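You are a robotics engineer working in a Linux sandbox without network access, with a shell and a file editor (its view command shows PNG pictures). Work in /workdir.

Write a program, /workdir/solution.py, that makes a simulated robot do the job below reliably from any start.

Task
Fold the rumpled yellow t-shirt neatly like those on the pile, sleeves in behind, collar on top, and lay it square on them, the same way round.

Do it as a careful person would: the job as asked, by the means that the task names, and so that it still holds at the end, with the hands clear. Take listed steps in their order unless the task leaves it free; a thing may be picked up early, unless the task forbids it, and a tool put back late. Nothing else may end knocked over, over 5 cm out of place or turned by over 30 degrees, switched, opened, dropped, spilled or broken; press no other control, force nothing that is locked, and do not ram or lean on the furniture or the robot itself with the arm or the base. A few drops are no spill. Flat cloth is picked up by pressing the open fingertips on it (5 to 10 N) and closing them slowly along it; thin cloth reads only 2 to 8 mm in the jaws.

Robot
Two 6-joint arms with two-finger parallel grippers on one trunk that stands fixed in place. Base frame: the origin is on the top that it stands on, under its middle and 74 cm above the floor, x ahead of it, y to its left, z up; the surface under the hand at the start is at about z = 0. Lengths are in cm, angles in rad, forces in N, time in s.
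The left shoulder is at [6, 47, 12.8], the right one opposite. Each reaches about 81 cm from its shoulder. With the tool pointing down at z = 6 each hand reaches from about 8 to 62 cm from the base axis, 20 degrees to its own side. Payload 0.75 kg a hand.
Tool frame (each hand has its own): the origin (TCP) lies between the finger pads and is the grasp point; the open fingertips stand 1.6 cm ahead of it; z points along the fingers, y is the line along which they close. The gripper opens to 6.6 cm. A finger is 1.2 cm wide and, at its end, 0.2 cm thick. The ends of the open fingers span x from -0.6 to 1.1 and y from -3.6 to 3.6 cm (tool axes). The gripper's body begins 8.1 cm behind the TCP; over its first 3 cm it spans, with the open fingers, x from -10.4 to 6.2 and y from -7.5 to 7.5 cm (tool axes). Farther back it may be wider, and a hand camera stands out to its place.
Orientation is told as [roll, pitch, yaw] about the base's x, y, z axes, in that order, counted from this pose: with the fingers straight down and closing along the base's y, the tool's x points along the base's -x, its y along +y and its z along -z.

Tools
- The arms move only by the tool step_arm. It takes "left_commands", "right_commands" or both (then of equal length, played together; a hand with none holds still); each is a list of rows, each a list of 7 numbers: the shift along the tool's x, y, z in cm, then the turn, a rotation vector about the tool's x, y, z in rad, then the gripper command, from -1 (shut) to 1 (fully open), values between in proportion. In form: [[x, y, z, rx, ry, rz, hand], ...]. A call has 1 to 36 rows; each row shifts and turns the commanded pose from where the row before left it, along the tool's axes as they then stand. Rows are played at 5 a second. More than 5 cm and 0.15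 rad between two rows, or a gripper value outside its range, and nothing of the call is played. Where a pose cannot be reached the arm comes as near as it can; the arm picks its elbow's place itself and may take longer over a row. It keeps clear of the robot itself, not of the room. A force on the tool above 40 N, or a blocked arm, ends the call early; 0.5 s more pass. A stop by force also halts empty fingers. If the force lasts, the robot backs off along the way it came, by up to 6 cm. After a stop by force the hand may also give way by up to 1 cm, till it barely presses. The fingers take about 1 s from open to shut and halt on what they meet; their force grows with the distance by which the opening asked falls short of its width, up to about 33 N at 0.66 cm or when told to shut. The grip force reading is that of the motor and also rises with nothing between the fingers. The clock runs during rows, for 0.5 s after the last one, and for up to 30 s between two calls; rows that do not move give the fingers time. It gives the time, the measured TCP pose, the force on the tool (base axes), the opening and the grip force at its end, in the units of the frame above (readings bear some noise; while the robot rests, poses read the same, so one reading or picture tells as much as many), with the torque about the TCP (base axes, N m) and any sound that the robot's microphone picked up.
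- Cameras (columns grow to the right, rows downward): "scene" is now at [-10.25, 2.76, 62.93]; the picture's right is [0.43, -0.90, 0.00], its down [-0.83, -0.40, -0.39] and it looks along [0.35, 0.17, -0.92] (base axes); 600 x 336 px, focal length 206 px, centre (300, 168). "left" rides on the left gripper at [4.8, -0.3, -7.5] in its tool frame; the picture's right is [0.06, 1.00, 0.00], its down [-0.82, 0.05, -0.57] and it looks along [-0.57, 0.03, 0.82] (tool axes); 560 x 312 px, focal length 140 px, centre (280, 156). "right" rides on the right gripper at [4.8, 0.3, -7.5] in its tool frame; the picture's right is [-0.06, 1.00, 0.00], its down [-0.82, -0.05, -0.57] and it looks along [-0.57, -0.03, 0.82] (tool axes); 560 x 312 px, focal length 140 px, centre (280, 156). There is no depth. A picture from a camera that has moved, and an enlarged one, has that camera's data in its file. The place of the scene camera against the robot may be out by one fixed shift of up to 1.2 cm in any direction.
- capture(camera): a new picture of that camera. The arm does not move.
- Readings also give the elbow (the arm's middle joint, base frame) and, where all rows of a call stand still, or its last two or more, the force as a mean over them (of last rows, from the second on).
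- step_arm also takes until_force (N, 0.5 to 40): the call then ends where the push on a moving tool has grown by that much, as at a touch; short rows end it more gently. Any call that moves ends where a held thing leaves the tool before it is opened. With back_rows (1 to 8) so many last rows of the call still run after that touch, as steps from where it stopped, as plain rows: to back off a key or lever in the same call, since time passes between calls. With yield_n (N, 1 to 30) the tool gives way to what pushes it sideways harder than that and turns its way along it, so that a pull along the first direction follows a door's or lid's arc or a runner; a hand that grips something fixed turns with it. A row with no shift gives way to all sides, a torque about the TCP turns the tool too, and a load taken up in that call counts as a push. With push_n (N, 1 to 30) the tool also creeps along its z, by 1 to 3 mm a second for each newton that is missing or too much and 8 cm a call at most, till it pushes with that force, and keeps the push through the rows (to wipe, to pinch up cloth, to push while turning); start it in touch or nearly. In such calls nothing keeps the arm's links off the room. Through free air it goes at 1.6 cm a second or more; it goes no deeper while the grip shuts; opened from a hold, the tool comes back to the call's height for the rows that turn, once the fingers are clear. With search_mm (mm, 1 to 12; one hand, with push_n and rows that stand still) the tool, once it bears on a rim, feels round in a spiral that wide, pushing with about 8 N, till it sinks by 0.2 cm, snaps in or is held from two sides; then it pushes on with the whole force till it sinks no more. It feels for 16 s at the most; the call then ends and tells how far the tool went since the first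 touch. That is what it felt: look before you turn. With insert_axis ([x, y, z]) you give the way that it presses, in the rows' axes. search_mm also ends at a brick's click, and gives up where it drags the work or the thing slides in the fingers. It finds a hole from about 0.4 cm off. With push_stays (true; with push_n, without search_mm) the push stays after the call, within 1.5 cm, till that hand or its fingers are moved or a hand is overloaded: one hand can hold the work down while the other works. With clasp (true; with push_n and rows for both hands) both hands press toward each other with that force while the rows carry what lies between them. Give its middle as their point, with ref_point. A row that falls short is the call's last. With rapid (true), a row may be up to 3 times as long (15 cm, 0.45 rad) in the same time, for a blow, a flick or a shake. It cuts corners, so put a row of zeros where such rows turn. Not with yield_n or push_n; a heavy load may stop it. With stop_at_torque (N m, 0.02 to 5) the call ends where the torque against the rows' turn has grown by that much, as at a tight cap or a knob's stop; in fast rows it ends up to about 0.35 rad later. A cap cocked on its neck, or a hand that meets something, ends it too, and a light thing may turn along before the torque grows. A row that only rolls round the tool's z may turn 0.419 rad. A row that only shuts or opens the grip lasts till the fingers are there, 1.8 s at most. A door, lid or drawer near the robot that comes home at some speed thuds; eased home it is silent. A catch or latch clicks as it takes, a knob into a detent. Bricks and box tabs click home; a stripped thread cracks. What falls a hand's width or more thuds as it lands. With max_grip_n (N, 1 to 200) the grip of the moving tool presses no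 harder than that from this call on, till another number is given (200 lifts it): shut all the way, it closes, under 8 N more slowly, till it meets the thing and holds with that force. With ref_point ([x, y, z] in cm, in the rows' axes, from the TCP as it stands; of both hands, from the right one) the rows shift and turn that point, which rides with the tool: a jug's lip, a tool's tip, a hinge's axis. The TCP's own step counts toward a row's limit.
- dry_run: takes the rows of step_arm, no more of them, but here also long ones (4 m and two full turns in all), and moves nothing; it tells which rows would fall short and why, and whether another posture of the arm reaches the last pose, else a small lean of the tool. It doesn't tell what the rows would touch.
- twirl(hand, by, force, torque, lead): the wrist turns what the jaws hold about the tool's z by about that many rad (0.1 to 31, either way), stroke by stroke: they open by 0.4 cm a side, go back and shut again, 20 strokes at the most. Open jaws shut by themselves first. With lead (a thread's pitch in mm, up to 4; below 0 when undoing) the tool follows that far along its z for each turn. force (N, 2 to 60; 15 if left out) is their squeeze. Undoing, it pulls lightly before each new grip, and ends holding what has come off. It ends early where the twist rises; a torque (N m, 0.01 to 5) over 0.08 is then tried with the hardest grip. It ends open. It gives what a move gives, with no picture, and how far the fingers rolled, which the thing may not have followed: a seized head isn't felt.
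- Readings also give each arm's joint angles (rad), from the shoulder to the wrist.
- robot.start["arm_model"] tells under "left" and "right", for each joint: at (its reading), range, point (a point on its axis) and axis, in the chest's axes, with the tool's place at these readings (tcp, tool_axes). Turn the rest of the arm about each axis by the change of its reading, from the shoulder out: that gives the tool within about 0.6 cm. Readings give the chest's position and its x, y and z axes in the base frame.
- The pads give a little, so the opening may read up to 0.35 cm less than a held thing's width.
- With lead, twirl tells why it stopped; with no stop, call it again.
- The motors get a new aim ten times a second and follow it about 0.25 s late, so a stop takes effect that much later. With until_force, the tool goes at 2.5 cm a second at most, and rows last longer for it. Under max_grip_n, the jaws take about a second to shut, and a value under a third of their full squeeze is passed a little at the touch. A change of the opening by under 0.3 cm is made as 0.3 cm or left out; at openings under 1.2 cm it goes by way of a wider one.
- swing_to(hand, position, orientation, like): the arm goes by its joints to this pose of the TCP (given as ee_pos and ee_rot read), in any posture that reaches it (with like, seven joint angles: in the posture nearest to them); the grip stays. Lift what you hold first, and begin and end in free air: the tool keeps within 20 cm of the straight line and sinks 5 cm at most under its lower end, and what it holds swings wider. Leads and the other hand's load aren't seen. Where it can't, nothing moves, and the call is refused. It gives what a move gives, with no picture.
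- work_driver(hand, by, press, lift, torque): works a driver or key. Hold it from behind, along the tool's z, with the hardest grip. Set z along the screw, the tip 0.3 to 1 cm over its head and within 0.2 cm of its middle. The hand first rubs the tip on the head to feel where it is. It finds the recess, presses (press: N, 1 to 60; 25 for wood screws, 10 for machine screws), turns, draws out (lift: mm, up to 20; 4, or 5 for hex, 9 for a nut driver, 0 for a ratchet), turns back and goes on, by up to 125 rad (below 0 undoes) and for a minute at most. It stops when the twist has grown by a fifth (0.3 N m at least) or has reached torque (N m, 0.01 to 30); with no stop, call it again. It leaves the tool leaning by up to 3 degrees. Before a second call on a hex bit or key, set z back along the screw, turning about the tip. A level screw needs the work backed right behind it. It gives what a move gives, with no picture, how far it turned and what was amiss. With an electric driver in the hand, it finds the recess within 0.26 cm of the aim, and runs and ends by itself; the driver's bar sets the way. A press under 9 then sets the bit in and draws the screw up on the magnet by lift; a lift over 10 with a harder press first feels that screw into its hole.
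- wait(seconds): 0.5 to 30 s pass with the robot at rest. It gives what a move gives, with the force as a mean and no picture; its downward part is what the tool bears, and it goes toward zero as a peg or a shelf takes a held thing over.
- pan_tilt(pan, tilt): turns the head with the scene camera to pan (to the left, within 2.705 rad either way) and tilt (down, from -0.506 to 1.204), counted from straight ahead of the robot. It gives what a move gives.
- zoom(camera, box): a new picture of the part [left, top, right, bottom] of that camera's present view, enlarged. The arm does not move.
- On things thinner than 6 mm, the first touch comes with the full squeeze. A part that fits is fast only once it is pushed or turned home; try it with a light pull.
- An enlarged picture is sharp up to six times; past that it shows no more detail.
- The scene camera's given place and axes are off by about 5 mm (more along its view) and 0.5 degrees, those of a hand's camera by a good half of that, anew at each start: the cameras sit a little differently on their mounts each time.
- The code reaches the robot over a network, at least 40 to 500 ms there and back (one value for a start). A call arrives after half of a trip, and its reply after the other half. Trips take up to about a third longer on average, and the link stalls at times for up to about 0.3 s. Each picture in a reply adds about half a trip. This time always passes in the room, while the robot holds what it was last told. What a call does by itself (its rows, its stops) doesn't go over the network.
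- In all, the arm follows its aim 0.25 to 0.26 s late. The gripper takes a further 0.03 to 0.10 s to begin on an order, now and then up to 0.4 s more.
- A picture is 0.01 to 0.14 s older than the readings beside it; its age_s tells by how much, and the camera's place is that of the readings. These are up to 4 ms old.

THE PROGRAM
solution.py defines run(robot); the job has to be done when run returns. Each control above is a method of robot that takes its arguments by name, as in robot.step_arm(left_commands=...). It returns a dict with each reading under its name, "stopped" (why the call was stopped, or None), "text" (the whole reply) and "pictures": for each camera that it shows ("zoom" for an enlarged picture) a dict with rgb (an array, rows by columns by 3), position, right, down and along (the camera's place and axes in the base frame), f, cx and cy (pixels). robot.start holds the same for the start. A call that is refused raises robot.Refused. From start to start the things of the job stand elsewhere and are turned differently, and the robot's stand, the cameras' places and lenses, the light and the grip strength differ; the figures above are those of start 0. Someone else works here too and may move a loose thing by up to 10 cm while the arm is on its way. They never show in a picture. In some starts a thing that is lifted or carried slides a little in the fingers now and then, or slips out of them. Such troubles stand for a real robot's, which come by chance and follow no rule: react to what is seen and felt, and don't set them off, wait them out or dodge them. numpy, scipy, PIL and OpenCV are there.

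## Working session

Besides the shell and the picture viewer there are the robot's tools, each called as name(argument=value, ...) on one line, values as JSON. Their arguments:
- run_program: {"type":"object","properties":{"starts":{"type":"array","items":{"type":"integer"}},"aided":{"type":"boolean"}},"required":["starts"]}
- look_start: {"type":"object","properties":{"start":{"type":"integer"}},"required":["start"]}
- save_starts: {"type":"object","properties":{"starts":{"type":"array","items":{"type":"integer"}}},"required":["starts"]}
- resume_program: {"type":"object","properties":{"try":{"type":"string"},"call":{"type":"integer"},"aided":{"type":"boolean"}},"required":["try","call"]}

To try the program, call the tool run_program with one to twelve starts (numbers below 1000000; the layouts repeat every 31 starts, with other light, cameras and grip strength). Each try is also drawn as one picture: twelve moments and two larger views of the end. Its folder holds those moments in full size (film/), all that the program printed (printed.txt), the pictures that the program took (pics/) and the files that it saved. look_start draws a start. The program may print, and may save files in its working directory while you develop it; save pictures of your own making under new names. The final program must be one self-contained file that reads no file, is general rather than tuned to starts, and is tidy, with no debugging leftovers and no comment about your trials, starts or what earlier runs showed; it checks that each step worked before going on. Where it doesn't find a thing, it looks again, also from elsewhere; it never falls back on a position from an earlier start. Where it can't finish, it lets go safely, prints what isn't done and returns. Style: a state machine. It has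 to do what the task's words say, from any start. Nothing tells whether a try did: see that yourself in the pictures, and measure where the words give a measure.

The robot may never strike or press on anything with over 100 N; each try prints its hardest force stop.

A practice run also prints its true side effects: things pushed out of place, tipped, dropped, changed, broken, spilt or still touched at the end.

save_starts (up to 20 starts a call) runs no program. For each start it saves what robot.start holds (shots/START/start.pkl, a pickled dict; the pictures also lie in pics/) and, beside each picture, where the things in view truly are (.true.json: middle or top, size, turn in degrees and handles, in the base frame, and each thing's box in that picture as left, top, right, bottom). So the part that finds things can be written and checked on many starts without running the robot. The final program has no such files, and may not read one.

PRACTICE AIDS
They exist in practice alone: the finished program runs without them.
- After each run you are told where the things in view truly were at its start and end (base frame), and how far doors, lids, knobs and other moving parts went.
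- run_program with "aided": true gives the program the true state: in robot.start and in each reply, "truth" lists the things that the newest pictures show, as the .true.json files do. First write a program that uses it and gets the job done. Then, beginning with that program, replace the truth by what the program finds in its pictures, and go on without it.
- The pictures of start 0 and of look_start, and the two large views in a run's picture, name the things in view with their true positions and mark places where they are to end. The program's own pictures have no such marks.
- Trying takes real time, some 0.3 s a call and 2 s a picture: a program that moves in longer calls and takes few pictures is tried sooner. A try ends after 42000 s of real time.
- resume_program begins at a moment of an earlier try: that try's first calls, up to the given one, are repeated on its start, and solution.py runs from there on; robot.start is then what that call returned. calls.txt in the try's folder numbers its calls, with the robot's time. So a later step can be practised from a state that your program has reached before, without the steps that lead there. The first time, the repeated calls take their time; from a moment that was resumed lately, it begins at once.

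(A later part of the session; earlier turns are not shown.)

```bash
cd /workdir; cat src/f_plan.py src/g_hands.py
```

```text
# ---------------------------------------------------------------- planning

TWIST_STEP = math.radians(10)
TWISTS = TWIST_STEP * np.arange(-14, 15)
TILTS = np.radians(np.arange(-30, 51, 5))
LEANS = turn([(0, 0, 0)] + [angle * at_height(direction(azimuth), 0.0) for angle in np.radians(np.arange(12, 100, 12))
                            for azimuth in np.radians(np.arange(0, 360, 20))])


def pose_costs(side, point, axes, pile, partner=None):
    """How awkward poses are: out of reach, or near the post, the pile, the table or the other hand."""
    span, stoop, bend, forearm = arm_posture(side, point + 1.0 * UP, axes)
    roll = np.arctan2((forearm * axes[..., 1]).sum(-1), -(forearm * axes[..., 0]).sum(-1))
    cost = 8 * excess(span - WRIST_REACH + 0.3) + 0.1 * excess(span - 55) + 1000 * excess(stoop - STOOP + 0.02)
    cost += 100 * excess(bend - WRIST_BEND + 0.08)
    sideways = unit(np.cross(UP, forearm))
    droop = (np.cross(sideways, forearm) * axes[..., 2]).sum(-1)
    cost += 30 * excess(0.3 - droop) + 30 * excess(np.abs(roll) - 2.5)
    hull = point + np.swapaxes(axes @ GRIPPER_HULL.T, -1, -2)
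    arm = (point - HAND * axes[..., 2])[..., None, :] - forearm[..., None, :] * np.array([[0], [9], [18]])
    cost += 0.2 * excess(16 - np.linalg.norm(arm[..., 0, :2] - SHOULDER[side][:2], axis=-1))
    gap = np.minimum(post_distance(hull).min(-1), post_distance(arm).min(-1) - 3.5)
    cost += 0.5 * excess(5 - gap) + 15 * excess(2.8 - gap)
    cost += 5 * excess(1 - hull[..., 2].min(-1))
    if pile.distance(point) < 25 and point[2] < 25:
        cost += 5 * excess(2 - np.maximum(pile.distance(hull), hull[..., 2] - Pile.HEIGHT).min(-1))
    if partner is not None:
        middle = (point[:2] + partner[:2]) / 2
        cost += 3 * excess(((hull[..., :2] - middle) @ unit(partner[:2] - middle)).max(-1) + 2.0)
    return cost + (1.0 if point[2] < 10 else 0.3) * (1 + axes[..., 2, 2]) + (point[2] < 10) * 2 * axes[..., 2, 1] ** 2


class Pinch:
    """Where the fingers are to pinch, and the heading of the line along which they close."""

    def __init__(self, point, closing, height=0.3, strictness=4.0):
        self.point, self.closing, self.strictness = at_height(point, height), closing, strictness


class Plan:
    """Poses for one hand or two along legs of points, so that the cloth in the fingers is twisted little.

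    A hand starts with a Pinch or from the pose in which it holds cloth already. A leg gives each
    hand an array of points.
    """

    def __init__(self, pile, starts, legs, twist_cost=1.0):
        self.pile, self.twist_cost, sides = pile, twist_cost, list(starts)
        first = {side: start.point if isinstance(start, Pinch) else start[0] for side, start in starts.items()}
        lines = {side: np.vstack([first[side]] + [leg[side] for leg in legs]) for side in sides}
        ends = np.cumsum([0] + [len(leg[sides[0]]) for leg in legs])
        self.cost, poses = 0.0, {}
        for side in sides:
            cost, axes = self._axes_along(side, starts[side], lines[side], lines.get(OTHER[side]))
            self.cost += cost
            poses[side] = list(zip(lines[side], axes))
        self.starts = {side: poses[side][0] for side in sides}
        self.legs = [{side: poses[side][a + 1:b + 1] for side in sides} for a, b in zip(ends, ends[1:])]

    def _axes_along(self, side, start, points, partners):
        """Chooses first the yaw at each point and then the lean, each time for the whole way at once."""
        pinching = isinstance(start, Pinch)
        if partners is None:
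            partners, turns = [None] * len(points), np.zeros(len(points))
        else:
            turns = np.unwrap([heading(between) for between in partners - points])
        natural = (start.closing - QUARTER if pinching else yaw_of(start[1])) + turns - turns[0]
        bearings = np.unwrap([bearing(side, point) for point in points])
        yaws = list((bearings + wrapped(natural - bearings, TWIST_STEP))[:, None] + TWISTS)
        options = [LEANS @ tool_axes(yaw[:, None], 0.0) for yaw in yaws]
        if pinching:
            options[0] = tool_axes(yaws[0][:, None], TILTS)
            first = start.strictness * wrapped(yaws[0] - natural[0], math.pi) ** 2 + 0.15 * TWISTS ** 2
        else:
            yaws[0] = bearings[:1] + wrapped(natural[0] - bearings[0])
            options[0], first = start[1][None, None], 0.0
        costs = [pose_costs(side, *stop) for stop in zip(points, options, itertools.repeat(self.pile), partners)]
        twists = [after - before[:, None] for before, after in zip(yaws, yaws[1:])]
        total, chosen = cheapest_chain(
            [first + costs[0].min(1)] + [0.35 * (cost.min(1) + 0.05 * TWISTS ** 2) for cost in costs[1:]],
            [3 * self.twist_cost * (twist - shared) ** 2 + 50 * excess(np.abs(twist) - 1)
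             for twist, shared in zip(twists, np.diff(turns))])
        options = [option[index] for option, index in zip(options, chosen)]
        _, leans = cheapest_chain([cost[index] * (1 if k else 4) for k, (cost, index) in enumerate(zip(costs, chosen))],
                                  [6 * (1 - before[..., 2] @ after[..., 2].T) for before, after in zip(options, options[1:])])
        return total, [option[index] for option, index in zip(options, leans)]


class EdgePlan(Plan):
    """Poses for hands that hold folded cloth by its creases, each with one finger under it.

    A tool scoops rolled over its crease, and swivelled a little if its arm needs that. From there it
    rolls on about the crease and pitches by up to droop as the cloth comes to hang, but it keeps the
    crease from toeing in, which would buckle the fold. edge_of tells for each hand whether it holds
    the shirt's right crease (1) or its left one (-1); seats tells how hands sit that hold it already.
    """

    SEATS = [(swivel, turn(swivel * UP) @ turn((0, -math.radians(32), 0)) @ tool_axes(yaw, 0.0))
             for swivel in np.radians([-24, -12, 0, 12, 24]) for yaw in (QUARTER, -QUARTER)]
    ROLL, PITCH, TOE = np.radians(np.mgrid[0:57:14, -75:16:15, -12:25:6].reshape(3, -1))

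    def __init__(self, pile, starts, legs, edge_of, droop=0.0, seats=None):
        self.edge_of, self.droop, self.seats = edge_of, droop, dict(seats or {})
        super().__init__(pile, starts, legs)

    def _axes_along(self, side, start, points, partners):
        edge = self.edge_of[side]
        bends = (turn(np.outer(self.PITCH, (-edge, 0, 0))) @ turn(np.outer(self.TOE, -edge * UP))
                 @ turn(np.outer(self.ROLL, (0, -1, 0))))
        hanging = np.clip((points[:, 2] - points[-1, 2]) / 6, 0, 1)
        strains = [(10 + 20 * (share == 0)) * (self.PITCH + self.droop * share) ** 2 + 3 * (self.ROLL - 0.25) ** 2
                   + (3 - 2 * share) * (15 * (self.TOE + 0.08) ** 2 + 30 * excess(self.TOE)) for share in hanging]
        if partners is None:
            partners, headings = [None] * len(points), [start.closing] * len(points)
            strains = [100 * (self.PITCH ** 2 + self.TOE ** 2 + self.ROLL ** 2)] * len(points)
        else:
            headings = [heading(between) for between in partners - points]
        chains = []
        for swivel, seat in [self.seats[side]] if side in self.seats else self.SEATS:
            options = [turn(angle * UP) @ bends @ seat for angle in headings]
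            options[0] = (turn(headings[0] * UP) @ seat if isinstance(start, Pinch) else start[1])[None]
            costs = [0.35 * pose_costs(side, point, option, self.pile, partner)
                     for point, option, partner in zip(points, options, partners)]
            costs = [3 * costs[0] + 15 * swivel ** 2] + [cost + 0.35 * strain for cost, strain in zip(costs[1:], strains[1:])]
            steps = [3 - before.reshape(-1, 9) @ after.reshape(-1, 9).T for before, after in zip(options, options[1:])]
            total, chosen = cheapest_chain(costs, [3 * step + 20 * excess(step - 1) for step in steps])
            chains.append((total, [option[index] for option, index in zip(options, chosen)], (swivel, seat)))
        total, axes, self.seats[side] = min(chains, key=cost_of)
        return total, axes


def cost_of(option):
    return option[0]


def cheapest_chain(costs, step_costs):
    """One choice from each list of costs, so that they and the steps between them cost least: (cost, choices)."""
    total, came_from = costs[0], []
    for cost, step in zip(costs[1:], step_costs):
        ways = total[:, None] + step
        came_from.append(ways.argmin(0))
        total = ways.min(0) + cost
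    chosen = [total.argmin()]
    for links in reversed(came_from):
        chosen.insert(0, links[chosen[0]])
    return float(total.min()), chosen


def slope_down(length, drag, end_height=1.2):
    """The profile, as (way still to go, height), on which hanging cloth of this length is laid down."""
    share = np.linspace(0, 1, 9)
    return np.stack([(length + drag) * (1 - share), end_height + (length + 2.5 - end_height) * (1 - share ** 1.35)], -1)


def lay_points(spot, way, profile):
    """The points of a hand that follows a profile along a way and ends above spot."""
    return at_height(np.asarray(spot)[:2] - profile[:, :1] * way, profile[:, 1])


def post_gap(side, points, height):
    """How far ahead of the post an arm passes on its way to points at this height; negative if it passes behind."""
    shoulder = SHOULDER[side][:2]
    offset = points[..., :2] - shoulder
    post = POST_FOOT[:2] + np.multiply.outer((height + 8) / POST_TOP[2], (POST_TOP - POST_FOOT)[:2]) - shoulder
    share = np.clip((offset * post).sum(-1) / ((offset * offset).sum(-1) + 1e-6), 0, 1)
    nearest = share[..., None] * offset - post
    return np.linalg.norm(nearest, axis=-1) * np.where((share < 1) & (nearest[..., 0] < 0), -1, 1)


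def detour(side, points):
    """The shifts that take points out of the zone above the shoulder and keep the arm off the post."""
    offset = points[..., :2] - SHOULDER[side][:2]
    shift = unit(offset) * np.maximum(20 - np.linalg.norm(offset, axis=-1, keepdims=True), 0)
    shift[..., 0] += 1.2 * np.maximum(15 - post_gap(side, points, points[..., 2]), 0)
    return at_height(shift, 0.0)


def with_detour(ways, weights):
    """The ways of two hands, shifted alike as far as either of them needs it."""
    left, right = (detour(side, ways[side]) for side in SIDES)
    shift = np.where(np.abs(left) > np.abs(right), left, right) * np.reshape(weights, (-1, 1))
    return {side: way + shift for side, way in ways.items()}


def lift_points(starts, ends, count=6):
    """Ways on which two hands rise early, turn about each other and keep the cloth between them spread."""
    share = np.linspace(0, 1, count + 1)[1:]
    first, last = (pair["left"] - pair["right"] for pair in (starts, ends))
    angles = heading(first) + share ** 1.5 * wrapped(heading(last) - heading(first))
    spans = np.interp(share, (0, 1), (np.linalg.norm(first[:2]), np.linalg.norm(last[:2])))
    start, end = sum(starts.values()) / 2, sum(ends.values()) / 2
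    middles = start + (end - start) * np.stack([share ** 1.5, share ** 1.5, 1 - (1 - share) ** 2], -1)
    ways = {side: middles + at_height(SIGN[side] * spans[:, None] / 2 * direction(angles), 0.0) for side in SIDES}
    ways = {side: way + np.outer(SIGN[side] * share * last[2] / 2, UP) for side, way in ways.items()}
    return with_detour(ways, np.minimum(3 * (1 - share), 1))


def hang_points(starts, ends):
    """Ways on which two hands lift cloth from their pinches into a hang."""
    raised = {side: at_height(starts[side], max(starts[side][2], 3) + 1) for side in SIDES}
    lift = lift_points(raised, ends)
    return {side: np.vstack([raised[side], lift[side]]) for side in SIDES}


def hang_and_lay(starts, ends, way, profile):
    """Two legs: from the pinches up into a hang, and from there down along a profile to the ends."""
    lay = {side: lay_points(ends[side], way, profile) for side in SIDES}
    return [hang_points(starts, {side: lay[side][0] for side in SIDES}), {side: lay[side][1:] for side in SIDES}]


# ---------------------------------------------------------------- handling cloth

class Hands:
    """Pinches cloth, carries it and lets go of it."""

    TRAVEL_HEIGHT, HOVER_HEIGHT, TRIAL_LIFT = 13.0, 2.6, 2.8
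    PINCH_FORCE, SPREAD_FORCE, DRIFT = 8.6, 4.0, 0.4
    SCOOP_FORCE, SCOOP_DEPTH, SCOOP_BIAS, ROCK = 9.0, 4.3, 0.01, 0.3
    LAYER = 0.078
    REST = {side: outward(side, (33, 47 * SIGN[side], 24), 0.0) for side in SIDES}

    def __init__(self, arms):
        self.arms = arms

    def _route(self, side, point, axes):
        """A way to a pose above the things on the table, turning the wrist the way that is free."""
        start, start_axes = self.arms.aim[side]
        start = at_height(start, max(start[2], self.TRAVEL_HEIGHT))
        end = at_height(point, max(point[2] + 2, self.TRAVEL_HEIGHT) if point[2] < self.TRAVEL_HEIGHT else point[2])
        middle = (start + end) / 2
        middle[0] = max(middle[0], min(20.0, 34.0 - abs(middle[1])))
        middle += detour(side, middle)
        twists = [wrapped(yaw_of(each) - bearing(side, place)) for place, each in ((start, start_axes), (end, axes))]
        lean = (lean_of(start_axes) + lean_of(axes)) / 2
        halfway = turn(lean) @ tool_axes(bearing(side, middle) + sum(twists) / 2, 0.0)
        return [(start, start_axes), (middle, halfway), (end, axes), (point, axes)]

    def go(self, poses, openings=None):
        self.arms.move({side: self._route(side, *pose) for side, pose in poses.items()}, openings=openings)

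    def park(self):
        """Takes the hands out of the camera's view, keeping most of their twist."""
        poses = {}
        for side in SIDES:
            (point, axes), rest = self.arms.aim[side], self.REST[side][0]
            if np.linalg.norm(point - rest) > 1:
                twist = np.clip(wrapped(yaw_of(axes) - bearing(side, point)), -1.6, 1.6)
                poses[side] = rest, tool_axes(bearing(side, rest) + twist, 0.0)
        if poses:
            self.go(poses)

    def pinch(self, poses, opening, both_layers=()):
        """Pinches cloth up into a ridge and lifts that a little; a hand that gets too little tries again, wider and harder.

        The hands named in both_layers need the shirt's front and its back in the ridge.
        """
        arms = self.arms
        for attempt in range(3):
            hover = {side: (point + self.HOVER_HEIGHT * UP, axes) for side, (point, axes) in poses.items()}
            if attempt:
                self.set_down({side: point[2] for side, (point, _) in poses.items()})
                self.spread_and_let_go(poses, opening)
                opening = min(opening + 1.0, FULL_OPENING)
                arms.move({side: [pose] for side, pose in hover.items()}, 2.0, dict.fromkeys(poses, opening))
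            else:
                self.go(hover, dict.fromkeys(poses, opening))
            self._touch({side: point for side, (point, _) in poses.items()})
            self._press(poses, self.PINCH_FORCE + 1.5 * attempt)
            arms.work_fingers(dict.fromkeys(poses, 0.0), 3 + round(opening / 2))
            arms.flush()
            arms.queue({side: [(at_height(arms.aim[side][0], arms.place(side)[2] + self.TRIAL_LIFT), None)] for side in poses}, 1.5)
            arms.pause(poses, 1)
            arms.flush()
            poses = {side: pose for side, pose in poses.items()
                     if not arms.holds_cloth(side) or side in both_layers and arms.width(side) < 3 * self.LAYER}
            if not poses:
                return
        if not all(map(arms.holds_cloth, poses)):
            raise Setback("the fingers did not catch the cloth")

    @staticmethod
    def _fingers(axes):
        """For a tool that is rolled over a crease: the way from its lower finger to the upper one, and into the cloth."""
        upwards = np.sign(axes[2, 1]) * axes[:, 1]
        return upwards, unit(at_height(upwards + axes[:, 2], 0.0))

    def scoop(self, side, point, axes, layers):
        """Pins folded cloth at a point with the inner finger, while the outer one sweeps its edge up against it.

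        The hand first rocks from one finger to the other to feel at which roll both bear. It rolls on
        as they close, so that the outer one stays on the table, and ends with the given axes. Tells
        whether it holds all the layers.
        """
        arms = self.arms
        upwards = self._fingers(axes)[0]
        away, last_roll = unit(np.cross(upwards, axes[:, 2])), math.atan2(upwards[2], -axes[2, 2])

        def posed(gap, roll):
            rolled = turn((last_roll - min(roll, last_roll)) * away) @ axes
            return point - gap / 2 * self._fingers(rolled)[0], rolled

        start, rolled = posed(FULL_OPENING, self.ROCK)
        self.go({side: (start + (self.HOVER_HEIGHT + 2.5) * UP, rolled)}, {side: FULL_OPENING})
        arms.move({side: [(start + (self.HOVER_HEIGHT + 1) * UP, None)]})
        self._touch({side: start + 1.7 * UP})
        heights, aims = [], []
        for roll in (self.ROCK, 0.0):
            arms.queue({side: [(arms.aim[side][0], posed(FULL_OPENING, roll)[1])]})
            self._press([side], self.SCOOP_FORCE)
            arms.flush()
            heights.append(arms.place(side)[2])
            aims.append(arms.aim[side][0])
        level = np.clip(self.ROCK / 2 + (heights[1] - heights[0]) / FULL_OPENING + self.SCOOP_BIAS, 0.05, self.ROCK)
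        offset = aims[0] - (self.ROCK - level) * FULL_OPENING / 2 * UP - posed(FULL_OPENING, level)[0]
        thickness = 0.3 + 1.1 * layers * self.LAYER
        for gap in np.linspace(FULL_OPENING, 1.0, 9):
            place, rolled = posed(gap, level + math.asin(thickness / gap) - math.asin(thickness / FULL_OPENING))
            arms.queue({side: [(place + offset, rolled)]}, openings={side: gap})
        for _ in range(2):
            arms.work_fingers({side: 0.0}, 2)
        arms.flush()
        return arms.holds_cloth(side) and arms.width(side) > (layers - 1) * self.LAYER

    def slide_out(self, sides):
        """Opens the upper fingers and draws the lower ones out from under the creases."""
        ways = {side: self._fingers(self.arms.aim[side][1]) for side in sides}
        self.arms.work_fingers(dict.fromkeys(sides, 1.6), 2, {side: 0.5 * upwards for side, (upwards, _) in ways.items()})
        self.arms.pause(sides, 1)
        self.arms.work_fingers(dict.fromkeys(sides, 4.0), 4,
                               {side: 1.4 * upwards - 4.5 * inwards + 1.2 * UP for side, (upwards, inwards) in ways.items()})
        self._lift_off(sides)

    def _touch(self, points):
        """Lowers the hovering fingertips onto the cloth, allowing for their lag and their drift from the shoulder."""
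        arms = self.arms
        points = {side: point - at_height(self.DRIFT * direction(bearing(side, point)), 0.0) for side, point in points.items()}
        if max(np.linalg.norm(arms.lag(side)[:2]) for side in points) > 1.0:
            arms.move({side: [(at_height(point - arms.lag(side), arms.aim[side][0][2] - 0.7), None)]
                       for side, point in points.items()})
        arms.move({side: [(point - arms.lag(side) + rise * UP, None) for rise in (0.9, -0.1 - 5 * give(side, point))]
                   for side, point in points.items()}, 1.5)

    def _press(self, sides, force):
        """Feels its way down till the fingertips bear on something, and queues the rest of the push."""
        arms = self.arms
        for attempt in range(4):
            arms.queue({side: [(arms.aim[side][0] - UP * np.clip(
                (force - arms.push(side)) * give(side, arms.aim[side][0]), -0.3, 1.0), None)] for side in sides})
            if attempt == 3 or all(arms.push(side) > 0.35 * force for side in sides):
                return arms.pause(sides, 1)
            arms.flush()

    def carry(self, leg, speed, rest=0):
        """Takes the held cloth along a leg of a plan, lets it come to rest and makes sure that it is still held."""
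        self.arms.queue(leg, speed)
        self.arms.pause(leg, rest)
        self.arms.flush()
        if not all(self.arms.holds_cloth(side) for side in leg):
            raise Setback("the cloth slipped out of the fingers")

    def lay(self, leg, speed, exact=1):
        """Carries along a leg, making up for the joints' lag on so many of its last points."""
        count = len(leg["left"])
        if count > exact:
            self.carry({side: poses[:-exact] for side, poses in leg.items()}, speed)
        for first in range(count - exact, count, 2):
            lags = {side: np.clip(self.arms.lag(side), -2.5, 2.5) for side in leg}
            self.carry({side: [(point - lags[side], axes) for point, axes in poses[first:first + 2]]
                        for side, poses in leg.items()}, speed if first + 2 < count else min(speed, 2.0))

    def settle(self, points):
        """Corrects what the hands' last move has left over."""
        errors = {side: np.clip(self.arms.place(side) - point, -1.5, 1.5) for side, point in points.items()}
        if max(map(np.linalg.norm, errors.values())) > 0.5:
            self.arms.queue({side: [(self.arms.aim[side][0] - error, None)] for side, error in errors.items()}, 1.0)

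    def let_go(self, sides, opening=3.5, sweep=(0.0, 0.0)):
        """Opens and lifts the fingers, which first sweep the pinched ridge flat if asked."""
        self.arms.work_fingers(dict.fromkeys(sides, opening), 2)
        self.arms.pause(sides, 2)
        self._lift_off(sides, sweep)

    def _lift_off(self, sides, sweep=(0.0, 0.0)):
        arms = self.arms
        swept = {side: arms.aim[side][0] + at_height(sweep, 0.0) for side in sides}
        arms.queue({side: [(point, None), (point + 3 * UP - 2 * arms.aim[side][1][:, 2], None)]
                    for side, point in swept.items()}, 2.0)
        arms.flush()

    def withdraw(self, side):
        """Opens a hand wherever it has got to and takes it to its rest by the joints."""
        arms = self.arms
        arms.work_fingers({side: 3.5}, 2)
        arms.pause([side], 2)
        with contextlib.suppress(Setback):
            arms.move({side: [(at_height(arms.aim[side][0], max(arms.aim[side][0][2], self.TRAVEL_HEIGHT)), None)]})
        arms.resync()
        arms.swing(side, *self.REST[side])

    def set_down(self, heights):
        """Queues the lowering of hands till their fingertips bear lightly on something at these heights."""
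        arms = self.arms
        arms.queue({side: [(arms.aim[side][0] - (arms.place(side)[2] - height + self.SPREAD_FORCE * give(
            side, arms.aim[side][0])) * UP, None)] for side, height in heights.items()}, 1.0)

    def spread_and_let_go(self, sides, opening, shift=(0.0, 0.0)):
        """Opens fingers whose tips bear on the cloth, which draws the pinched ridge out again, and lifts them."""
        self.arms.work_fingers(dict.fromkeys(sides, opening), 3 + round(opening / 2), dict.fromkeys(sides, at_height(shift, 0.0)))
        self.arms.pause(sides, 1)
        self._lift_off(sides)
```

```bash
cd /workdir; cat src/h_survey.py; cat dev/layer.py
```

```text
# ---------------------------------------------------------------- where to work

def reach_cost(side, points, height=0.0):
    """How awkward it is for a hand to work above these points of the table."""
    distance = np.linalg.norm(points - SHOULDER[side][:2], axis=-1)
    stretch = np.hypot(distance, max(height - 13, 0)) - 0.5 * min(height, 14)
    return (0.01 * excess(stretch - 56) + 0.5 * excess(stretch - 69) + 0.2 * excess(22 - distance)
            + 0.5 * excess(12 - post_gap(side, points, height)))


def pair_cost(points, height=0.0):
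    """How awkward it is for both hands to work above their points at once."""
    cost = 30 * excess(-0.1 - unit(points["left"] - points["right"])[..., 1])
    for side in SIDES:
        arm, other = (points[each] - SHOULDER[side][:2] for each in (side, OTHER[side]))
        share = np.clip((other * arm).sum(-1) / ((arm * arm).sum(-1) + 1e-6), 0, 1)
        cost += reach_cost(side, points[side], height)
        cost += 0.1 * excess(13 - np.linalg.norm(other - share[..., None] * arm, axis=-1))
    return cost


def snug_cost(points):
    """How awkward it is for hands that work close together to lean away from each other."""
    return sum(20 * excess(0.2 - (unit(points[side] - points[OTHER[side]])
                                  * unit(SHOULDER[side][:2] - points[side])).sum(-1)) for side in SIDES)


def both_ways(first, second):
    """The two ways to share two things out between the hands."""
    return [{"left": first, "right": second}, {"left": second, "right": first}]


class Floor:
    """How ill each point of the table suits cloth that only lies there, and cloth that has to be seen and pinched."""

    def __init__(self, eyes):
        points, edge = TABLE_GRID.points(), eyes.table.top.field
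        self.things = things = np.minimum(eyes.table.things.field, eyes.pile.distance(points))
        hidden = eyes.behind_pile(eyes.PILE_MARGIN).field
        self.blocked = excess(1.5 - things) + 0.03 * excess(5 - things)
        self.loose = 0.15 * np.minimum(self.blocked, 16) + 0.08 * np.clip(edge + 2, 0, 12) + 0.1 * np.clip(2 - hidden, 0, 4)
        post = np.min([post_distance(at_height(points, height)) for height in (8, 18, 28)], 0)
        self.snags = 0.06 * np.minimum(excess(3 - things), 25) + 0.12 * excess(5 - post)
        self.firm = excess(2.5 - np.minimum(things, hidden)) + excess(edge + 2.5) + 0.05 * excess(edge + 6)
        self.middles = points[(self.firm < 0.5) & (np.abs(points[..., 1]) < 44) & (points[..., 0] > 0) & (points % 2 == 0).all(-1)]
        room = np.minimum(things, -edge) - 0.3 * np.linalg.norm(points - (25, 0), axis=-1)
        self.middle = points.reshape(-1, 2)[room.argmax()]


class Places:
    """Frames on the table, each with a cost, and the further costs of working in them."""

    def __init__(self, floor, origins, angles, costs):
        self.floor, self.origins, self.angles, self.costs = floor, origins, angles, costs
        self.v = direction(angles)
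        self.u = self.v[:, ::-1] * (1, -1)

    @classmethod
    def free_for(cls, floor, body, sleeves):
        """The frames in which a shirt lies fairly free, given the points of its body and of its sleeves, which may ride up on things."""
        origins, angles, costs = [], [], []
        for angle in np.radians(np.arange(-180, 180, 7.5)):
            turned = Frame((0, 0), angle).world(np.vstack([body, sleeves]))
            origins.append(floor.middles - turned.mean(0))
            angles.append(np.full(len(floor.middles), angle))
            points = origins[-1][:, None] + turned
            costs.append(TABLE_GRID.pick(floor.loose, points).sum(1) + TABLE_GRID.pick(floor.blocked, points[:, :len(body)]).max(1)
                         + 0.01 * np.linalg.norm(floor.middles - (20, 0), axis=1))
        costs = np.concatenate(costs)
        kept = costs < costs.min() + 30
        return cls(floor, np.vstack(origins)[kept], np.concatenate(angles)[kept], costs[kept])

    def world(self, local):
        return self.origins + local[0] * self.u + local[1] * self.v

    def pair(self, spots, shift=(0, 0), height=0.0):
        """The cost in each frame of having the hands above these spots."""
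        return pair_cost({side: self.world(np.add(spot, shift)) for side, spot in spots.items()}, height)

    def firm(self, *spots):
        """The cost in each frame of needing these spots on the table and in plain view."""
        return sum(TABLE_GRID.pick(self.floor.firm, self.world(spot)) for spot in spots)

    def snags(self, *spots):
        """The cost in each frame of having cloth swing past these spots."""
        return sum(TABLE_GRID.pick(self.floor.snags, self.world(spot)) for spot in spots)

    def lay(self, spots, way, profile):
        """The cost in each frame of laying cloth down along a way, with the hands ending on these spots."""
        back, between = -profile[0, 0] * np.array(way), spots["left"] - spots["right"]
        curtain = spots["right"] + np.outer(np.linspace(-0.08, 1.08, 8), between)
        snags = self.snags(*(spot + share * back for spot in curtain for share in (0.6, 0.8, 1)))
        return self.pair(spots) + self.pair(spots, back, profile[0, 1]) + snags

    def scoop(self, creases):
        """The cost in each frame of having the hands scoop up the creases at these spots, leaning in from either side."""
        cost = self.pair(creases) + snug_cost({side: self.world(spot) for side, spot in creases.items()})
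        for side, spot in creases.items():
            span = np.linalg.norm(at_height(self.world(spot + (7 * np.sign(spot[0]), 0)), 19) - SHOULDER[side], axis=-1)
            cost += self.room_to_scoop(spot) + 0.05 * excess(span - 53) + excess(span - 57.5)
        return cost

    def room_to_scoop(self, spot):
        """The cost in each frame of the things in the way of a hand that scoops up the crease at this spot."""
        beside = [TABLE_GRID.pick(self.floor.things, self.world(spot + (np.sign(spot[0]) * u, v))) for u in (1, 4.5, 8) for v in (-2, 2)]
        return excess(0.8 - np.min(beside, 0)) + self.firm(spot)

    def best(self, costs):
        total = self.costs + costs
        return float(total.min()), Frame(self.origins[total.argmin()], self.angles[total.argmin()])


# The shirt's parts and pinches in its own frame, and the ways of the hands as (way still to go, height).
BODY = lattice(np.linspace(-HALF_WIDTH, HALF_WIDTH, 9), np.linspace(-LENGTH, -2, 11))
SLEEVES = np.array([(way * u, v) for way in (1, -1) for u, v in ((19, -7), (24, -10), (18, -12), (21.5, -14), (19, -18))])
DIAGONAL = Frame((-4.75, -26.75), -2.25)
TOP_PINCH, HEM_PINCH = -3.3, 2.0 - LENGTH
SHOULDER_SPOT, CORNER_SPOT = (12.3, -4.0), (13.4, HEM_PINCH)
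SHEET_SLOPE = slope_down(40, 6)
DIAGONAL_SLOPE = slope_down(30, 6, 1.5)
TRAIL_SLOPE = slope_down(51, 4, 6)
HALF_LEVEL, GRIP_FROM_FOLD, HALF_FOLD_TRAVEL = -22.1, 5.4, 23.0
HALF_FOLD_RISE = np.array([(25, 4), (29, 8.5), (35, 12.5)])
HALF_FOLD_SLOPE = np.array([(24, 13), (15, 13), (9.5, 12.5), (5.5, 9), (2.5, 5.3), (0, 1.5)])
PACKET_SLOPE = np.array([(-15, 20), (-15, 16), (-12.3, 12.2), (-9.3, 8.8), (-6, 5.7), (-2.8, 3.3), (0, 1.5)])
FAN_SLOPE = np.array([(31, 20), (25, 16.5), (19, 12), (13, 7.5), (6.5, 3.3), (0, 0)])
FAN_PINCHES, FAN_CREASES = (CREASE + 0.55, HEM_CREASE - 0.2), (CREASE + 1.2, HEM_CREASE + 1.3)
RIDGE, BIGHT, FAN_DRAG = 2.0, 2.1, 5.0


def fan_way(pinch, crease):
    """A hand's way, as (offset from the middle line, height), that first drags the far side out and then folds back over it."""
    held = pinch - RIDGE
    height = held + crease - BIGHT
    return np.vstack([FAN_SLOPE + (-crease - FAN_DRAG - 0.23 * (held + crease), height),
                      np.linspace((-crease - 1, height), (held, 1.0), 5)])


def fold_spots(way, top_hand):
    """The ends of a side's crease, shared out between the hands."""
    return {top_hand: np.array([way * CREASE, TOP_PINCH]), OTHER[top_hand]: np.array([way * HEM_CREASE, HEM_PINCH])}


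def across(spot, right_hand):
    """A spot on the shirt's right and its mirror image, shared out between the hands."""
    return {right_hand: np.array(spot), OTHER[right_hand]: np.array(spot) * (-1, 1)}


class Survey:
    """The best places on this table for each step, as (cost, frame), with an eye to the steps that follow."""

    def __init__(self, eyes):
        self.pile, self.floor = eyes.pile, Floor(eyes)
        self.edge_of = {side: -int(SIGN[side]) if self.pile.frame.v[0] > 0 else int(SIGN[side]) for side in SIDES}
        self.strips = {key: place for way in (1, -1) for key, place in self._strips(way).items()}

    def _strips(self, way):
        """Where to lay the shirt as its sides are folded, by the side that is pinched and the hand at the collar."""
        places = Places.free_for(self.floor, lattice(way * np.linspace(-11, 12, 7), np.linspace(-LENGTH, -1, 11)),
                                 lattice(way * np.array([-14, 16]), (-5, -15, -25, -38)))
        costs = places.firm(*lattice((-CREASE, CREASE), (TOP_PINCH, -22, HEM_PINCH)), (0, 0), (0, -LENGTH))
        costs += places.snags(*lattice(way * np.array([-13, 10, 15]), np.linspace(-LENGTH - 1, 0, 8)))
        costs += self._halving(places) + 0.3 * wrapped(places.angles - self.pile.frame.angle) ** 2
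        top, hem = map(fan_way, FAN_PINCHES, FAN_CREASES)
        return {(way, side): places.best(costs + sum(
            places.pair({side: (way * top[k, 0], TOP_PINCH), OTHER[side]: (way * hem[k, 0], HEM_PINCH)}, height=(top[k, 1] + hem[k, 1]) / 2)
            for k in (0, len(FAN_SLOPE) - 1, -1))) for side in SIDES}

    def _halving(self, places):
        """The cost in each frame of folding a strip in half and scooping it up."""
        middle = {side: np.array([(CREASE - 2) * self.edge_of[side], HALF_LEVEL]) for side in SIDES}
        costs = places.pair(middle) + places.pair(middle, (0, -HALF_FOLD_TRAVEL))
        costs += places.pair(middle, (0, HALF_FOLD_RISE[-1, 0] - HALF_FOLD_TRAVEL), HALF_FOLD_RISE[-1, 1])
        costs += snug_cost({side: places.world(spot + (0, -8)) for side, spot in middle.items()})
        costs += 0.5 * places.firm(*lattice((-CREASE, 0, CREASE), [HALF_LEVEL - HALF_FOLD_TRAVEL - 1]))
        costs += sum(0.3 * excess(13 - np.linalg.norm(places.world(spot - (0, HALF_FOLD_TRAVEL)), axis=1)) for spot in middle.values())
        cramped = [places.room_to_scoop(spot) for spot in lattice((-CREASE, CREASE), [HALF_LEVEL + GRIP_FROM_FOLD - HALF_FOLD_TRAVEL])]
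        return costs + np.minimum(0.4 * np.maximum(*cramped), 4) + 0.5 * np.minimum(*cramped)

    def shifted(self, frame, shifts):
        return Places(self.floor, frame.world(shifts), np.full(len(shifts), frame.angle), 0.0)

    def packet(self, frame, creases, shifts):
        """How ill the hands could scoop up a folded shirt at these spots of its creases, after each of some shifts."""
        places = self.shifted(frame, shifts)
        return places.scoop(creases) + 0.15 * places.firm(*lattice((-CREASE, 0, CREASE), (0, HALF_LEVEL)))

    def _flat(self):
        """The places for the whole shirt, and the cost in each of going on to fold it."""
        places = Places.free_for(self.floor, BODY, SLEEVES)
        later = np.min([cost + places.pair(fold_spots(way, side))
                        + places.firm(*fold_spots(way, side).values(), (way * 14, -LENGTH), (way * 14, -30))
                        for (way, side), (cost, _) in self.strips.items()], 0)
        return places, later + places.firm((-8, 0), (8, 0))

    @functools.cache
    def sheet(self, spot, right_hand):
        """Where to lay the whole shirt, held by its shoulders or by the corners of its hem."""
        places, later = self._flat
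        way = (0, 1 if spot == SHOULDER_SPOT else -1)
        return places.best(later + places.lay(across(spot, right_hand), way, SHEET_SLOPE))

    @functools.cache
    def diagonal(self, first, way):
        """Where to lay the shirt out between a cuff, in the first hand and on this side, and the far corner of its hem."""
        def placed(points):
            local = DIAGONAL.local(points)
            return np.stack([way * local[..., 0], -np.abs(local[..., 1])], -1)

        places = Places.free_for(self.floor, placed(BODY[DIAGONAL.local(BODY)[:, 1] < 1]), placed(SLEEVES))
        later = np.minimum(*(places.pair({side: placed(spot) for side, spot in across(SHOULDER_SPOT, hand).items()})
                             + self.sheet(SHOULDER_SPOT, hand)[0] for hand in SIDES))
        later += places.firm(*placed(lattice((-12, 0, 12), [-2])))
        if way < 0:
            later += 10 + min(self.sheet(CORNER_SPOT, hand)[0] for hand in SIDES) - min(self.strips.values(), key=cost_of)[0]
        return places.best(later + places.lay(across((way * 24, 0), first), (0, 1), DIAGONAL_SLOPE))

    @functools.cache
    def trail(self, side):
        """Where one hand draws the hanging shirt out, so that the other hand reaches its far end."""
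        places = Places.free_for(self.floor, lattice((-6, 0, 6), np.arange(-48, -5, 4)), lattice([0], (-4, 0)))
        costs = sum(places.pair({side: (0, 0), OTHER[side]: (0, v)}) + places.firm((0, v)) for v in (-48, -38))
        costs += reach_cost(side, places.world((0, -TRAIL_SLOPE[0, 0])), TRAIL_SLOPE[0, 1])
        costs += min(self.diagonal(side, way)[0] for way in (1, -1))
        return places.best(costs + 4 * (1 - np.cos(places.angles - SIGN[side] * math.pi / 4)))


# ================================================================ development layer
import json, os, re, sys, time, traceback
np.set_printoptions(precision=1, suppress=True, linewidth=220)


class Spy:
    def __init__(S, r): S.r = r; S.start = r.start; S.Refused = r.Refused; S.n = 0; S.t = r.start.get('time', 0); S.last = None; S.truth = None; S.times = open('times.txt', 'w')
    def __getattr__(S, k):
        f = getattr(S.r, k)
        def g(**a):
            t = time.time(); o = f(**a); S.n += 1; dt = time.time() - t
            S.times.write('%d %s %d %.1f %.0f\n' % (S.n, k, len(a.get('left_commands') or a.get('right_commands') or ()), o.get('time', S.t) - S.t, dt)); S.times.flush()
            if dt > 330: print('   SLOW', S.n, k, '%.1f s sim %.0f s real' % (o.get('time', S.t) - S.t, dt), flush=True)
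            S.t = o.get('time', S.t)
            if k in ('capture', 'zoom') and o.get('truth'):
                S.truth = [t for t in o['truth'] if t.get('name') == 'yellow t-shirt']
                with open('truth.txt', 'a') as fh: fh.write('%d %s\n' % (S.n, json.dumps([t for t in o['truth'] if 't-shirt' in t.get('name', '')])))
            if k in ('step_arm', 'swing_to'):
                S.last = o; extra = [l for l in o.get('text', '').split('\n') if not re.match(r'(time|left_|right_|chest|head|left joints|right joints)', l)]
                if extra: print('   TEXT', S.n, ' / '.join(extra)[:330], flush=True)
            return o
        return g


class Canvas:
    def __init__(S, view, frame, half=32, ppc=7, z=0.4):
        S.f = frame; S.half = half; S.ppc = ppc; t = (np.arange(2 * half * ppc) + .5) / ppc - half
        S.im = view.sample(view.rgb, at_height(S.f.world(np.stack(np.meshgrid(t, -t), -1)), z))[..., ::-1].copy()
    def px(S, p): l = S.f.local(p); return np.round(np.stack([l[..., 0] + S.half, S.half - l[..., 1]], -1) * S.ppc - .5).astype(np.int32)
    def dot(S, p, col, r=3):
        for q in np.atleast_2d(S.px(np.array(p))): cv2.circle(S.im, tuple(map(int, q)), r, col, -1)


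class DevHands(Hands):
    def logged(S, f, poses, thick, *args):
        a = S.arms; j = S.job; S.L = {s: [] for s in poses}; flush = a.flush; t = j.robot.t
        def logged():
            flush()
            for s, (p, _) in poses.items():
                shut = a.opening[s] == 0
                S.L[s].append('z%.1f F%.0f' % (a.place(s)[2], a.reading[s + '_ft_force'][2]) + (' e%s W%.2f' % ((a.place(s) - p)[:2], a.width(s)) if shut else ''))
        a.flush = logged
        try: return f(poses, *args)
        finally:
            a.flush = flush
            for s, (p, A) in poses.items():
                print('     press %s r=%.0f tilt=%.0f' % (s[0], np.linalg.norm((p - SHOULDER[s])[:2]), np.degrees(np.linalg.norm(lean_of(A)))), '>'.join(S.L[s]), '%.0fs' % (j.robot.t - t), flush=True)
                j.dots.append((a.place(s), (0, 0, 255)))
    def pinch(S, poses, opening, both=()): S.logged(super().pinch, poses, False, opening, both)
    def scoop(S, side, point, axes, n): return S.logged(lambda poses: Hands.scoop(S, side, point, axes, n), {side: (point, axes)}, True)
    def carry(S, leg, speed, rest=0):
        a = S.arms; j = S.job; late = j.last_move is State.LAY_ON_PILE and len(leg) == 2
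        if j.V.get('verbose'):
            c = [max(float(pose_costs(s, *leg[s][k], j.eyes.pile, leg[OTHER[s]][k][0] if len(leg) == 2 else None)) for s in leg) for k in range(len(next(iter(leg.values()))))]
            if max(c) > 6: print('     costs', np.round(c))
        super().carry(leg, speed, rest)
        if j.V.get('verbose') == 1: print('     carry', j.clock(), ' | '.join('%s %s lag%s w%.2f q%s' % (s[0], a.place(s), a.lag(s), a.width(s), np.array(a.reading[s + '_joint angles'])[[0, 1, 3, 4, 5, 6]]) for s in leg))
        if j.last_move is State.FOLD_SIDES and len(leg['left']) == 1 and not j.puppet and a.place('left')[2] > 5:
            q = (a.place('left') + a.place('right')) / 2; j.snap('fan', at_height(q, 5), 26); j.truth(j.laid_in, q)
        if late and not j.puppet:
            q = (a.place('left') + a.place('right')) / 2; j.snap('held', at_height(q, q[2] / 2 + 2), max(22, q[2] * .7))
            j.truth(j.laid_in if j.last_move is State.FOLD_IN_HALF else Frame(q[:2], heading(a.place('left') - a.place('right')) + QUARTER * j.survey.edge_of['left']), q)
    def lay(S, leg, speed, exact=1):
        super().lay(leg, speed, exact); a = S.arms; j = S.job
        print('     laid', j.clock(), ' | '.join('%s err%s w%.2f' % (s[0], a.place(s) - leg[s][-1][0], a.width(s)) for s in leg), flush=True); j.dots = j.dots[-2:] * (j.last_move is State.FOLD_SECOND_SIDE) + [(a.place(s), (255, 0, 0)) for s in leg]


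class Dev(Job):
    def __init__(S, robot, V, puppet=None):
        super().__init__(Spy(robot)); S.V = V; S.hands = DevHands(S.arms); S.hands.job = S; S.t0 = time.time(); S.k = 0; S.dots = []; S.puppet = puppet
        for k, v in V.items():
            for o in (S, S.hands):
                if hasattr(o, k): setattr(o, k, v)
            if k in globals(): globals()[k] = np.array(v) if isinstance(v, list) else v
        find = S.eyes.find_pile
        def logged(*a):
            p = S.eyes.pile; e = find(*a); d = S.eyes.pile.shift_from(p) if p else 0
            if a or d > .5 or e > .3: print('   find_pile err %.2f shift %.1f' % (e, d))
            return e
        S.eyes.find_pile = logged
        for st in State: setattr(S, st.value, S.wrap(st, getattr(S, st.value)))
    def truth(S, F, hands=None):
        L = lambda p: '(%.1f %.1f %.1f)' % (*F.local(p), p[2])
        for t in S.robot.truth or []: print('       truth', '' if hands is None else 'hands' + L(hands), 'neck', L(t['neck']) if 'neck' in t else '', 'own', ' '.join(map(L, t.get('own_corners', []))), 'top', t.get('top_z'), 'open', t.get('lies_open'), '' if hands is not None else 'corners ' + ' '.join(map(L, t.get('corners', []))), flush=True)
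    def clock(S): return '[%d] %.0fs/%.0f' % (S.robot.n, S.robot.t, time.time() - S.t0)
    def wrap(S, st, f):
        def g():
            if st is not State.ASSESS: print(S.clock(), st.name, flush=True)
            try: r = f()
            except (Setback, S.robot.Refused):
                a = S.arms; print('   SETBACK', S.clock(), ' | '.join('%s %s w%.2f q%s' % (s[0], a.place(s), a.width(s), np.array(a.reading[s + '_joint angles'])[[0, 1, 3, 4, 5, 6]]) for s in SIDES), flush=True)
                if not S.puppet: S.snap('setback')
                raise
            if S.puppet: S.puppet.after(st, S)
            return r
        return g
    def save(S, tag, im): S.k += 1; cv2.imwrite(f'd{S.k:02d}_{tag}.png', im)
    def snap(S, tag, pt=None, m=20, hands=()):
        e = S.eyes
        if pt is None: S.save(tag, S.robot.capture(camera='scene')['pictures']['scene']['rgb'][:, 130:470, ::-1].copy())
        else: S.save(tag, e.enlarge(np.array([pt + m * UP * .7, pt - m * UP * .7]), m * .6)['rgb'][:, 132:468, ::-1].copy())
        for s in hands: S.save(tag + '_' + s, S.robot.capture(camera=s)['pictures'][s]['rgb'][:, 100:460, ::-1].copy())
    def calibrate(S):
        if S.puppet: S.eyes.turn_head(); S.hands.go(Hands.REST, dict.fromkeys(SIDES, 0.0)); S.eyes.calibrated = True; return State.ASSESS
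        r = super().calibrate(); print('   cal', [round(float(x), 4) for x in S.eyes.correction]); return r
    def _cheapest(S, options, kind=Plan):
        t = time.process_time()
        try: best = super()._cheapest(options, kind)
        except OutOfReach:
            print('   no plan', [(round(float(o[0]), 1), round(kind(S.eyes.pile, *o[1]).cost, 1)) for o in options]); raise
        S.plan = p = best[0]
        def tell(s, k):
            (q, R), (o, _) = ([p.starts[x], *(l[x][-1] for l in p.legs)][k] for x in (s, OTHER[s] if len(p.starts) == 2 else s))
            if kind is Plan or len(p.starts) == 1: return round(math.degrees(yaw_of(R))), round(math.degrees(np.linalg.norm(lean_of(R))))
            e = S.survey.edge_of[s]; sw, seat = p.seats[s]; B = turn(-heading(o - q) * UP) @ R @ seat.T; a = Rotation.from_matrix(B).as_euler('XZY', degrees=True)
            return '%.0f/%.0f/%.0f' % (-a[2] + 32, -e * a[0], -e * a[1]) if k else 'sw%.0f' % math.degrees(sw)
        print('   plan', [round(float(o[0]), 1) for o in options], round(p.cost, 1), *(['droop %.2f' % p.droop] if kind is EdgePlan else []), [(x.world((0, -21)).round().tolist(), round(math.degrees(x.angle))) if isinstance(x, Frame) else x for x in best[1:]],
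              {s[0]: [tell(s, k) for k in range(len(p.legs) + 1)] for s in p.starts}, '%.1fs' % (time.process_time() - t), flush=True)
        if S.puppet: S.puppet.planned(S, best)
        return best
    def _judge_packet(S):
        r = super()._judge_packet(); t = S.trunk
        if t is not None and t.length < 30: print('   packet', r, 'stay %.1f' % S.survey.packet(t.frame, S._inside_creases(GRIP_FROM_FOLD - t.length, 0), np.zeros((1, 2)))[0], {s: (round(float(c), 1), d) for s, (c, d) in S._shifts().items()})
        return r
    def _draw_trail(S, c):
        r = super()._draw_trail(c)
        if S.puppet: S.puppet.trail(*r)
        return r
    def assess(S):
        S.trunk = None; folded = S.folded; first = S.survey is None; r = super().assess(); s = S.sight; t = S.trunk
        if first: print('   pile', S.eyes.pile.frame.origin, '%.0f' % math.degrees(S.eyes.pile.frame.angle), 'strips', {f'{k[0]}{k[1][0]}': (round(c, 1), F.world((0, -21)).round().tolist(), round(math.degrees(F.angle))) for k, (c, F) in S.survey.strips.items()})
        o = '%s look area %.0f print %.0f' % (S.clock(), s.silhouette.area, len(s.print) / 36)
        if not S.folded: o += ' collar %.2f hems %s' % (likely_collars(s.silhouette)[0][0], [round(h[0], 1) for h in likely_hems(s.silhouette)[:2]])
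        if t: o += ' | folded %s len %.1f top %.1f hem(r %.2f s %.2f) ' % (folded, t.length, t.top, t.hem.roughness, t.hem.slope) + ' '.join('side%d(%.1f..%.1f r %.2f b %.1f%s)' % (w, t.reach(w, -5), t.reach(w, -40), e.roughness, e.bulge, '' if e.seen else ' unseen') for w, e in t.sides.items()) + ' print %s wr %.0f' % (t.frame.local(s.print_middle), s.wrinkles(t))
        print(o, flush=True)
        if t: S.truth(t.frame)
        if t:
            C = Canvas(s.view, t.frame.moved((0, -21)), 26, 9, .8) if t.length > 28 else Canvas(s.view, t.frame.moved((0, -11)), 18, 13, 1.3)
            for u in (-9, 9): C.dot(t.frame.world([(u, v) for v in range(-44, 3, 3)]), (255, 255, 255), 1)
            C.dot(t.frame.origin, (0, 255, 0), 2)
        else: C = Canvas(s.view, Frame(s.silhouette.centre, 0))
        for p, c in S.dots[-4:]: C.dot(p[:2], c)
        S.dots = []; S.save('look_' + r.value, C.im); S.dump(folded); return r
    def dump(S, folded):
        F = S.laid_in; d = dict(correction=S.eyes.correction.tolist(), last_move=S.last_move and S.last_move.name, folded=list(folded), laid_in=F and [*F.origin.tolist(), F.angle], lays=S.lays, shakes=S.shakes)
        with open('states.txt', 'a') as fh: fh.write('%d %r\n' % (S.robot.n, d))
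    def load(S, d):
        S.eyes.correction = np.array(d['correction']); S.eyes.calibrated = True; S.last_move = d['last_move'] and State[d['last_move']]; S.folded = tuple(d['folded']); S.lays = d.get('lays', 0); S.shakes = d.get('shakes', 0)
        S.laid_in = d['laid_in'] and Frame(d['laid_in'][:2], d['laid_in'][2])
        for s in SIDES: S.arms.swing(s, *S.arms.aim[s])
        if 'pile' in d: S.eyes.pile = Pile(Frame(d['pile'][:2], d['pile'][2]))
        return State[d.get('state', 'ASSESS')]
    def check_pile(S):
        if S.puppet: S.hands.park(); return State.DONE
        S.sight = None; r = super().check_pile(); e = S.eyes; Pf = e.pile.frame
        if S.sight is not None:
            C = Canvas(S.sight.view, Pf, 20, 11, 8.4); C.dot(resampled(e.pile.corners()[:4, :2], 1.5), (0, 0, 255), 1); S.save('end', C.im)
            S.truth(Pf); print('   END pile', [round(float(x), 2) for x in (*Pf.origin, Pf.angle)], r, S.sight.print_middle is not None and np.round(S._faults_on_pile(), 2).tolist())
        with open('states.txt', 'a') as fh: fh.write('%d %r\n' % (S.robot.n, dict(correction=e.correction.tolist(), last_move='LAY_ON_PILE', folded=[], laid_in=None, pile=[*Pf.origin.tolist(), Pf.angle], state='CHECK_PILE')))
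        return r
    def give_up(S):
        super().give_up()
        if S.last_move is State.LAY_ON_PILE: S.side_view()
    def done(S): super().done(); S.side_view()
    def side_view(S):
        if not S.puppet:
            with contextlib.suppress(Setback, S.robot.Refused):
                s = 'left' if S.eyes.pile.frame.origin[1] > 0 else 'right'; q = at_height(S.eyes.pile.frame.origin, 7); S.hands.go({s: outward(s, q + at_height(17 * unit((SHOULDER[s] - q)[:2]), 12), .7)})
                S.save('side', S.robot.capture(camera=s)['pictures'][s]['rgb'][:, 124:436, ::-1].copy()); S.hands.park()


def run(robot):
    out = sys.stdout; sys.stdout = open('log.txt', 'w'); no = int((re.findall(r'start(\d+)', os.getcwd()) or [0])[-1]); V = {**BASE, **VAR.get(no, {})}; print(VAR.get(no))
    puppet = Puppet(robot, True, V) if V.get('air') else None; job = Dev(puppet or robot, V, puppet)
    try: job.run(job.load(V['resume']) if V.get('resume') else State.CALIBRATE)
    except Exception: traceback.print_exc(file=sys.stdout); print('CRASH', job.clock())
    print('FINISHED', job.clock(), 'setbacks', job.setbacks); sys.stdout.flush(); sys.stdout = out
```

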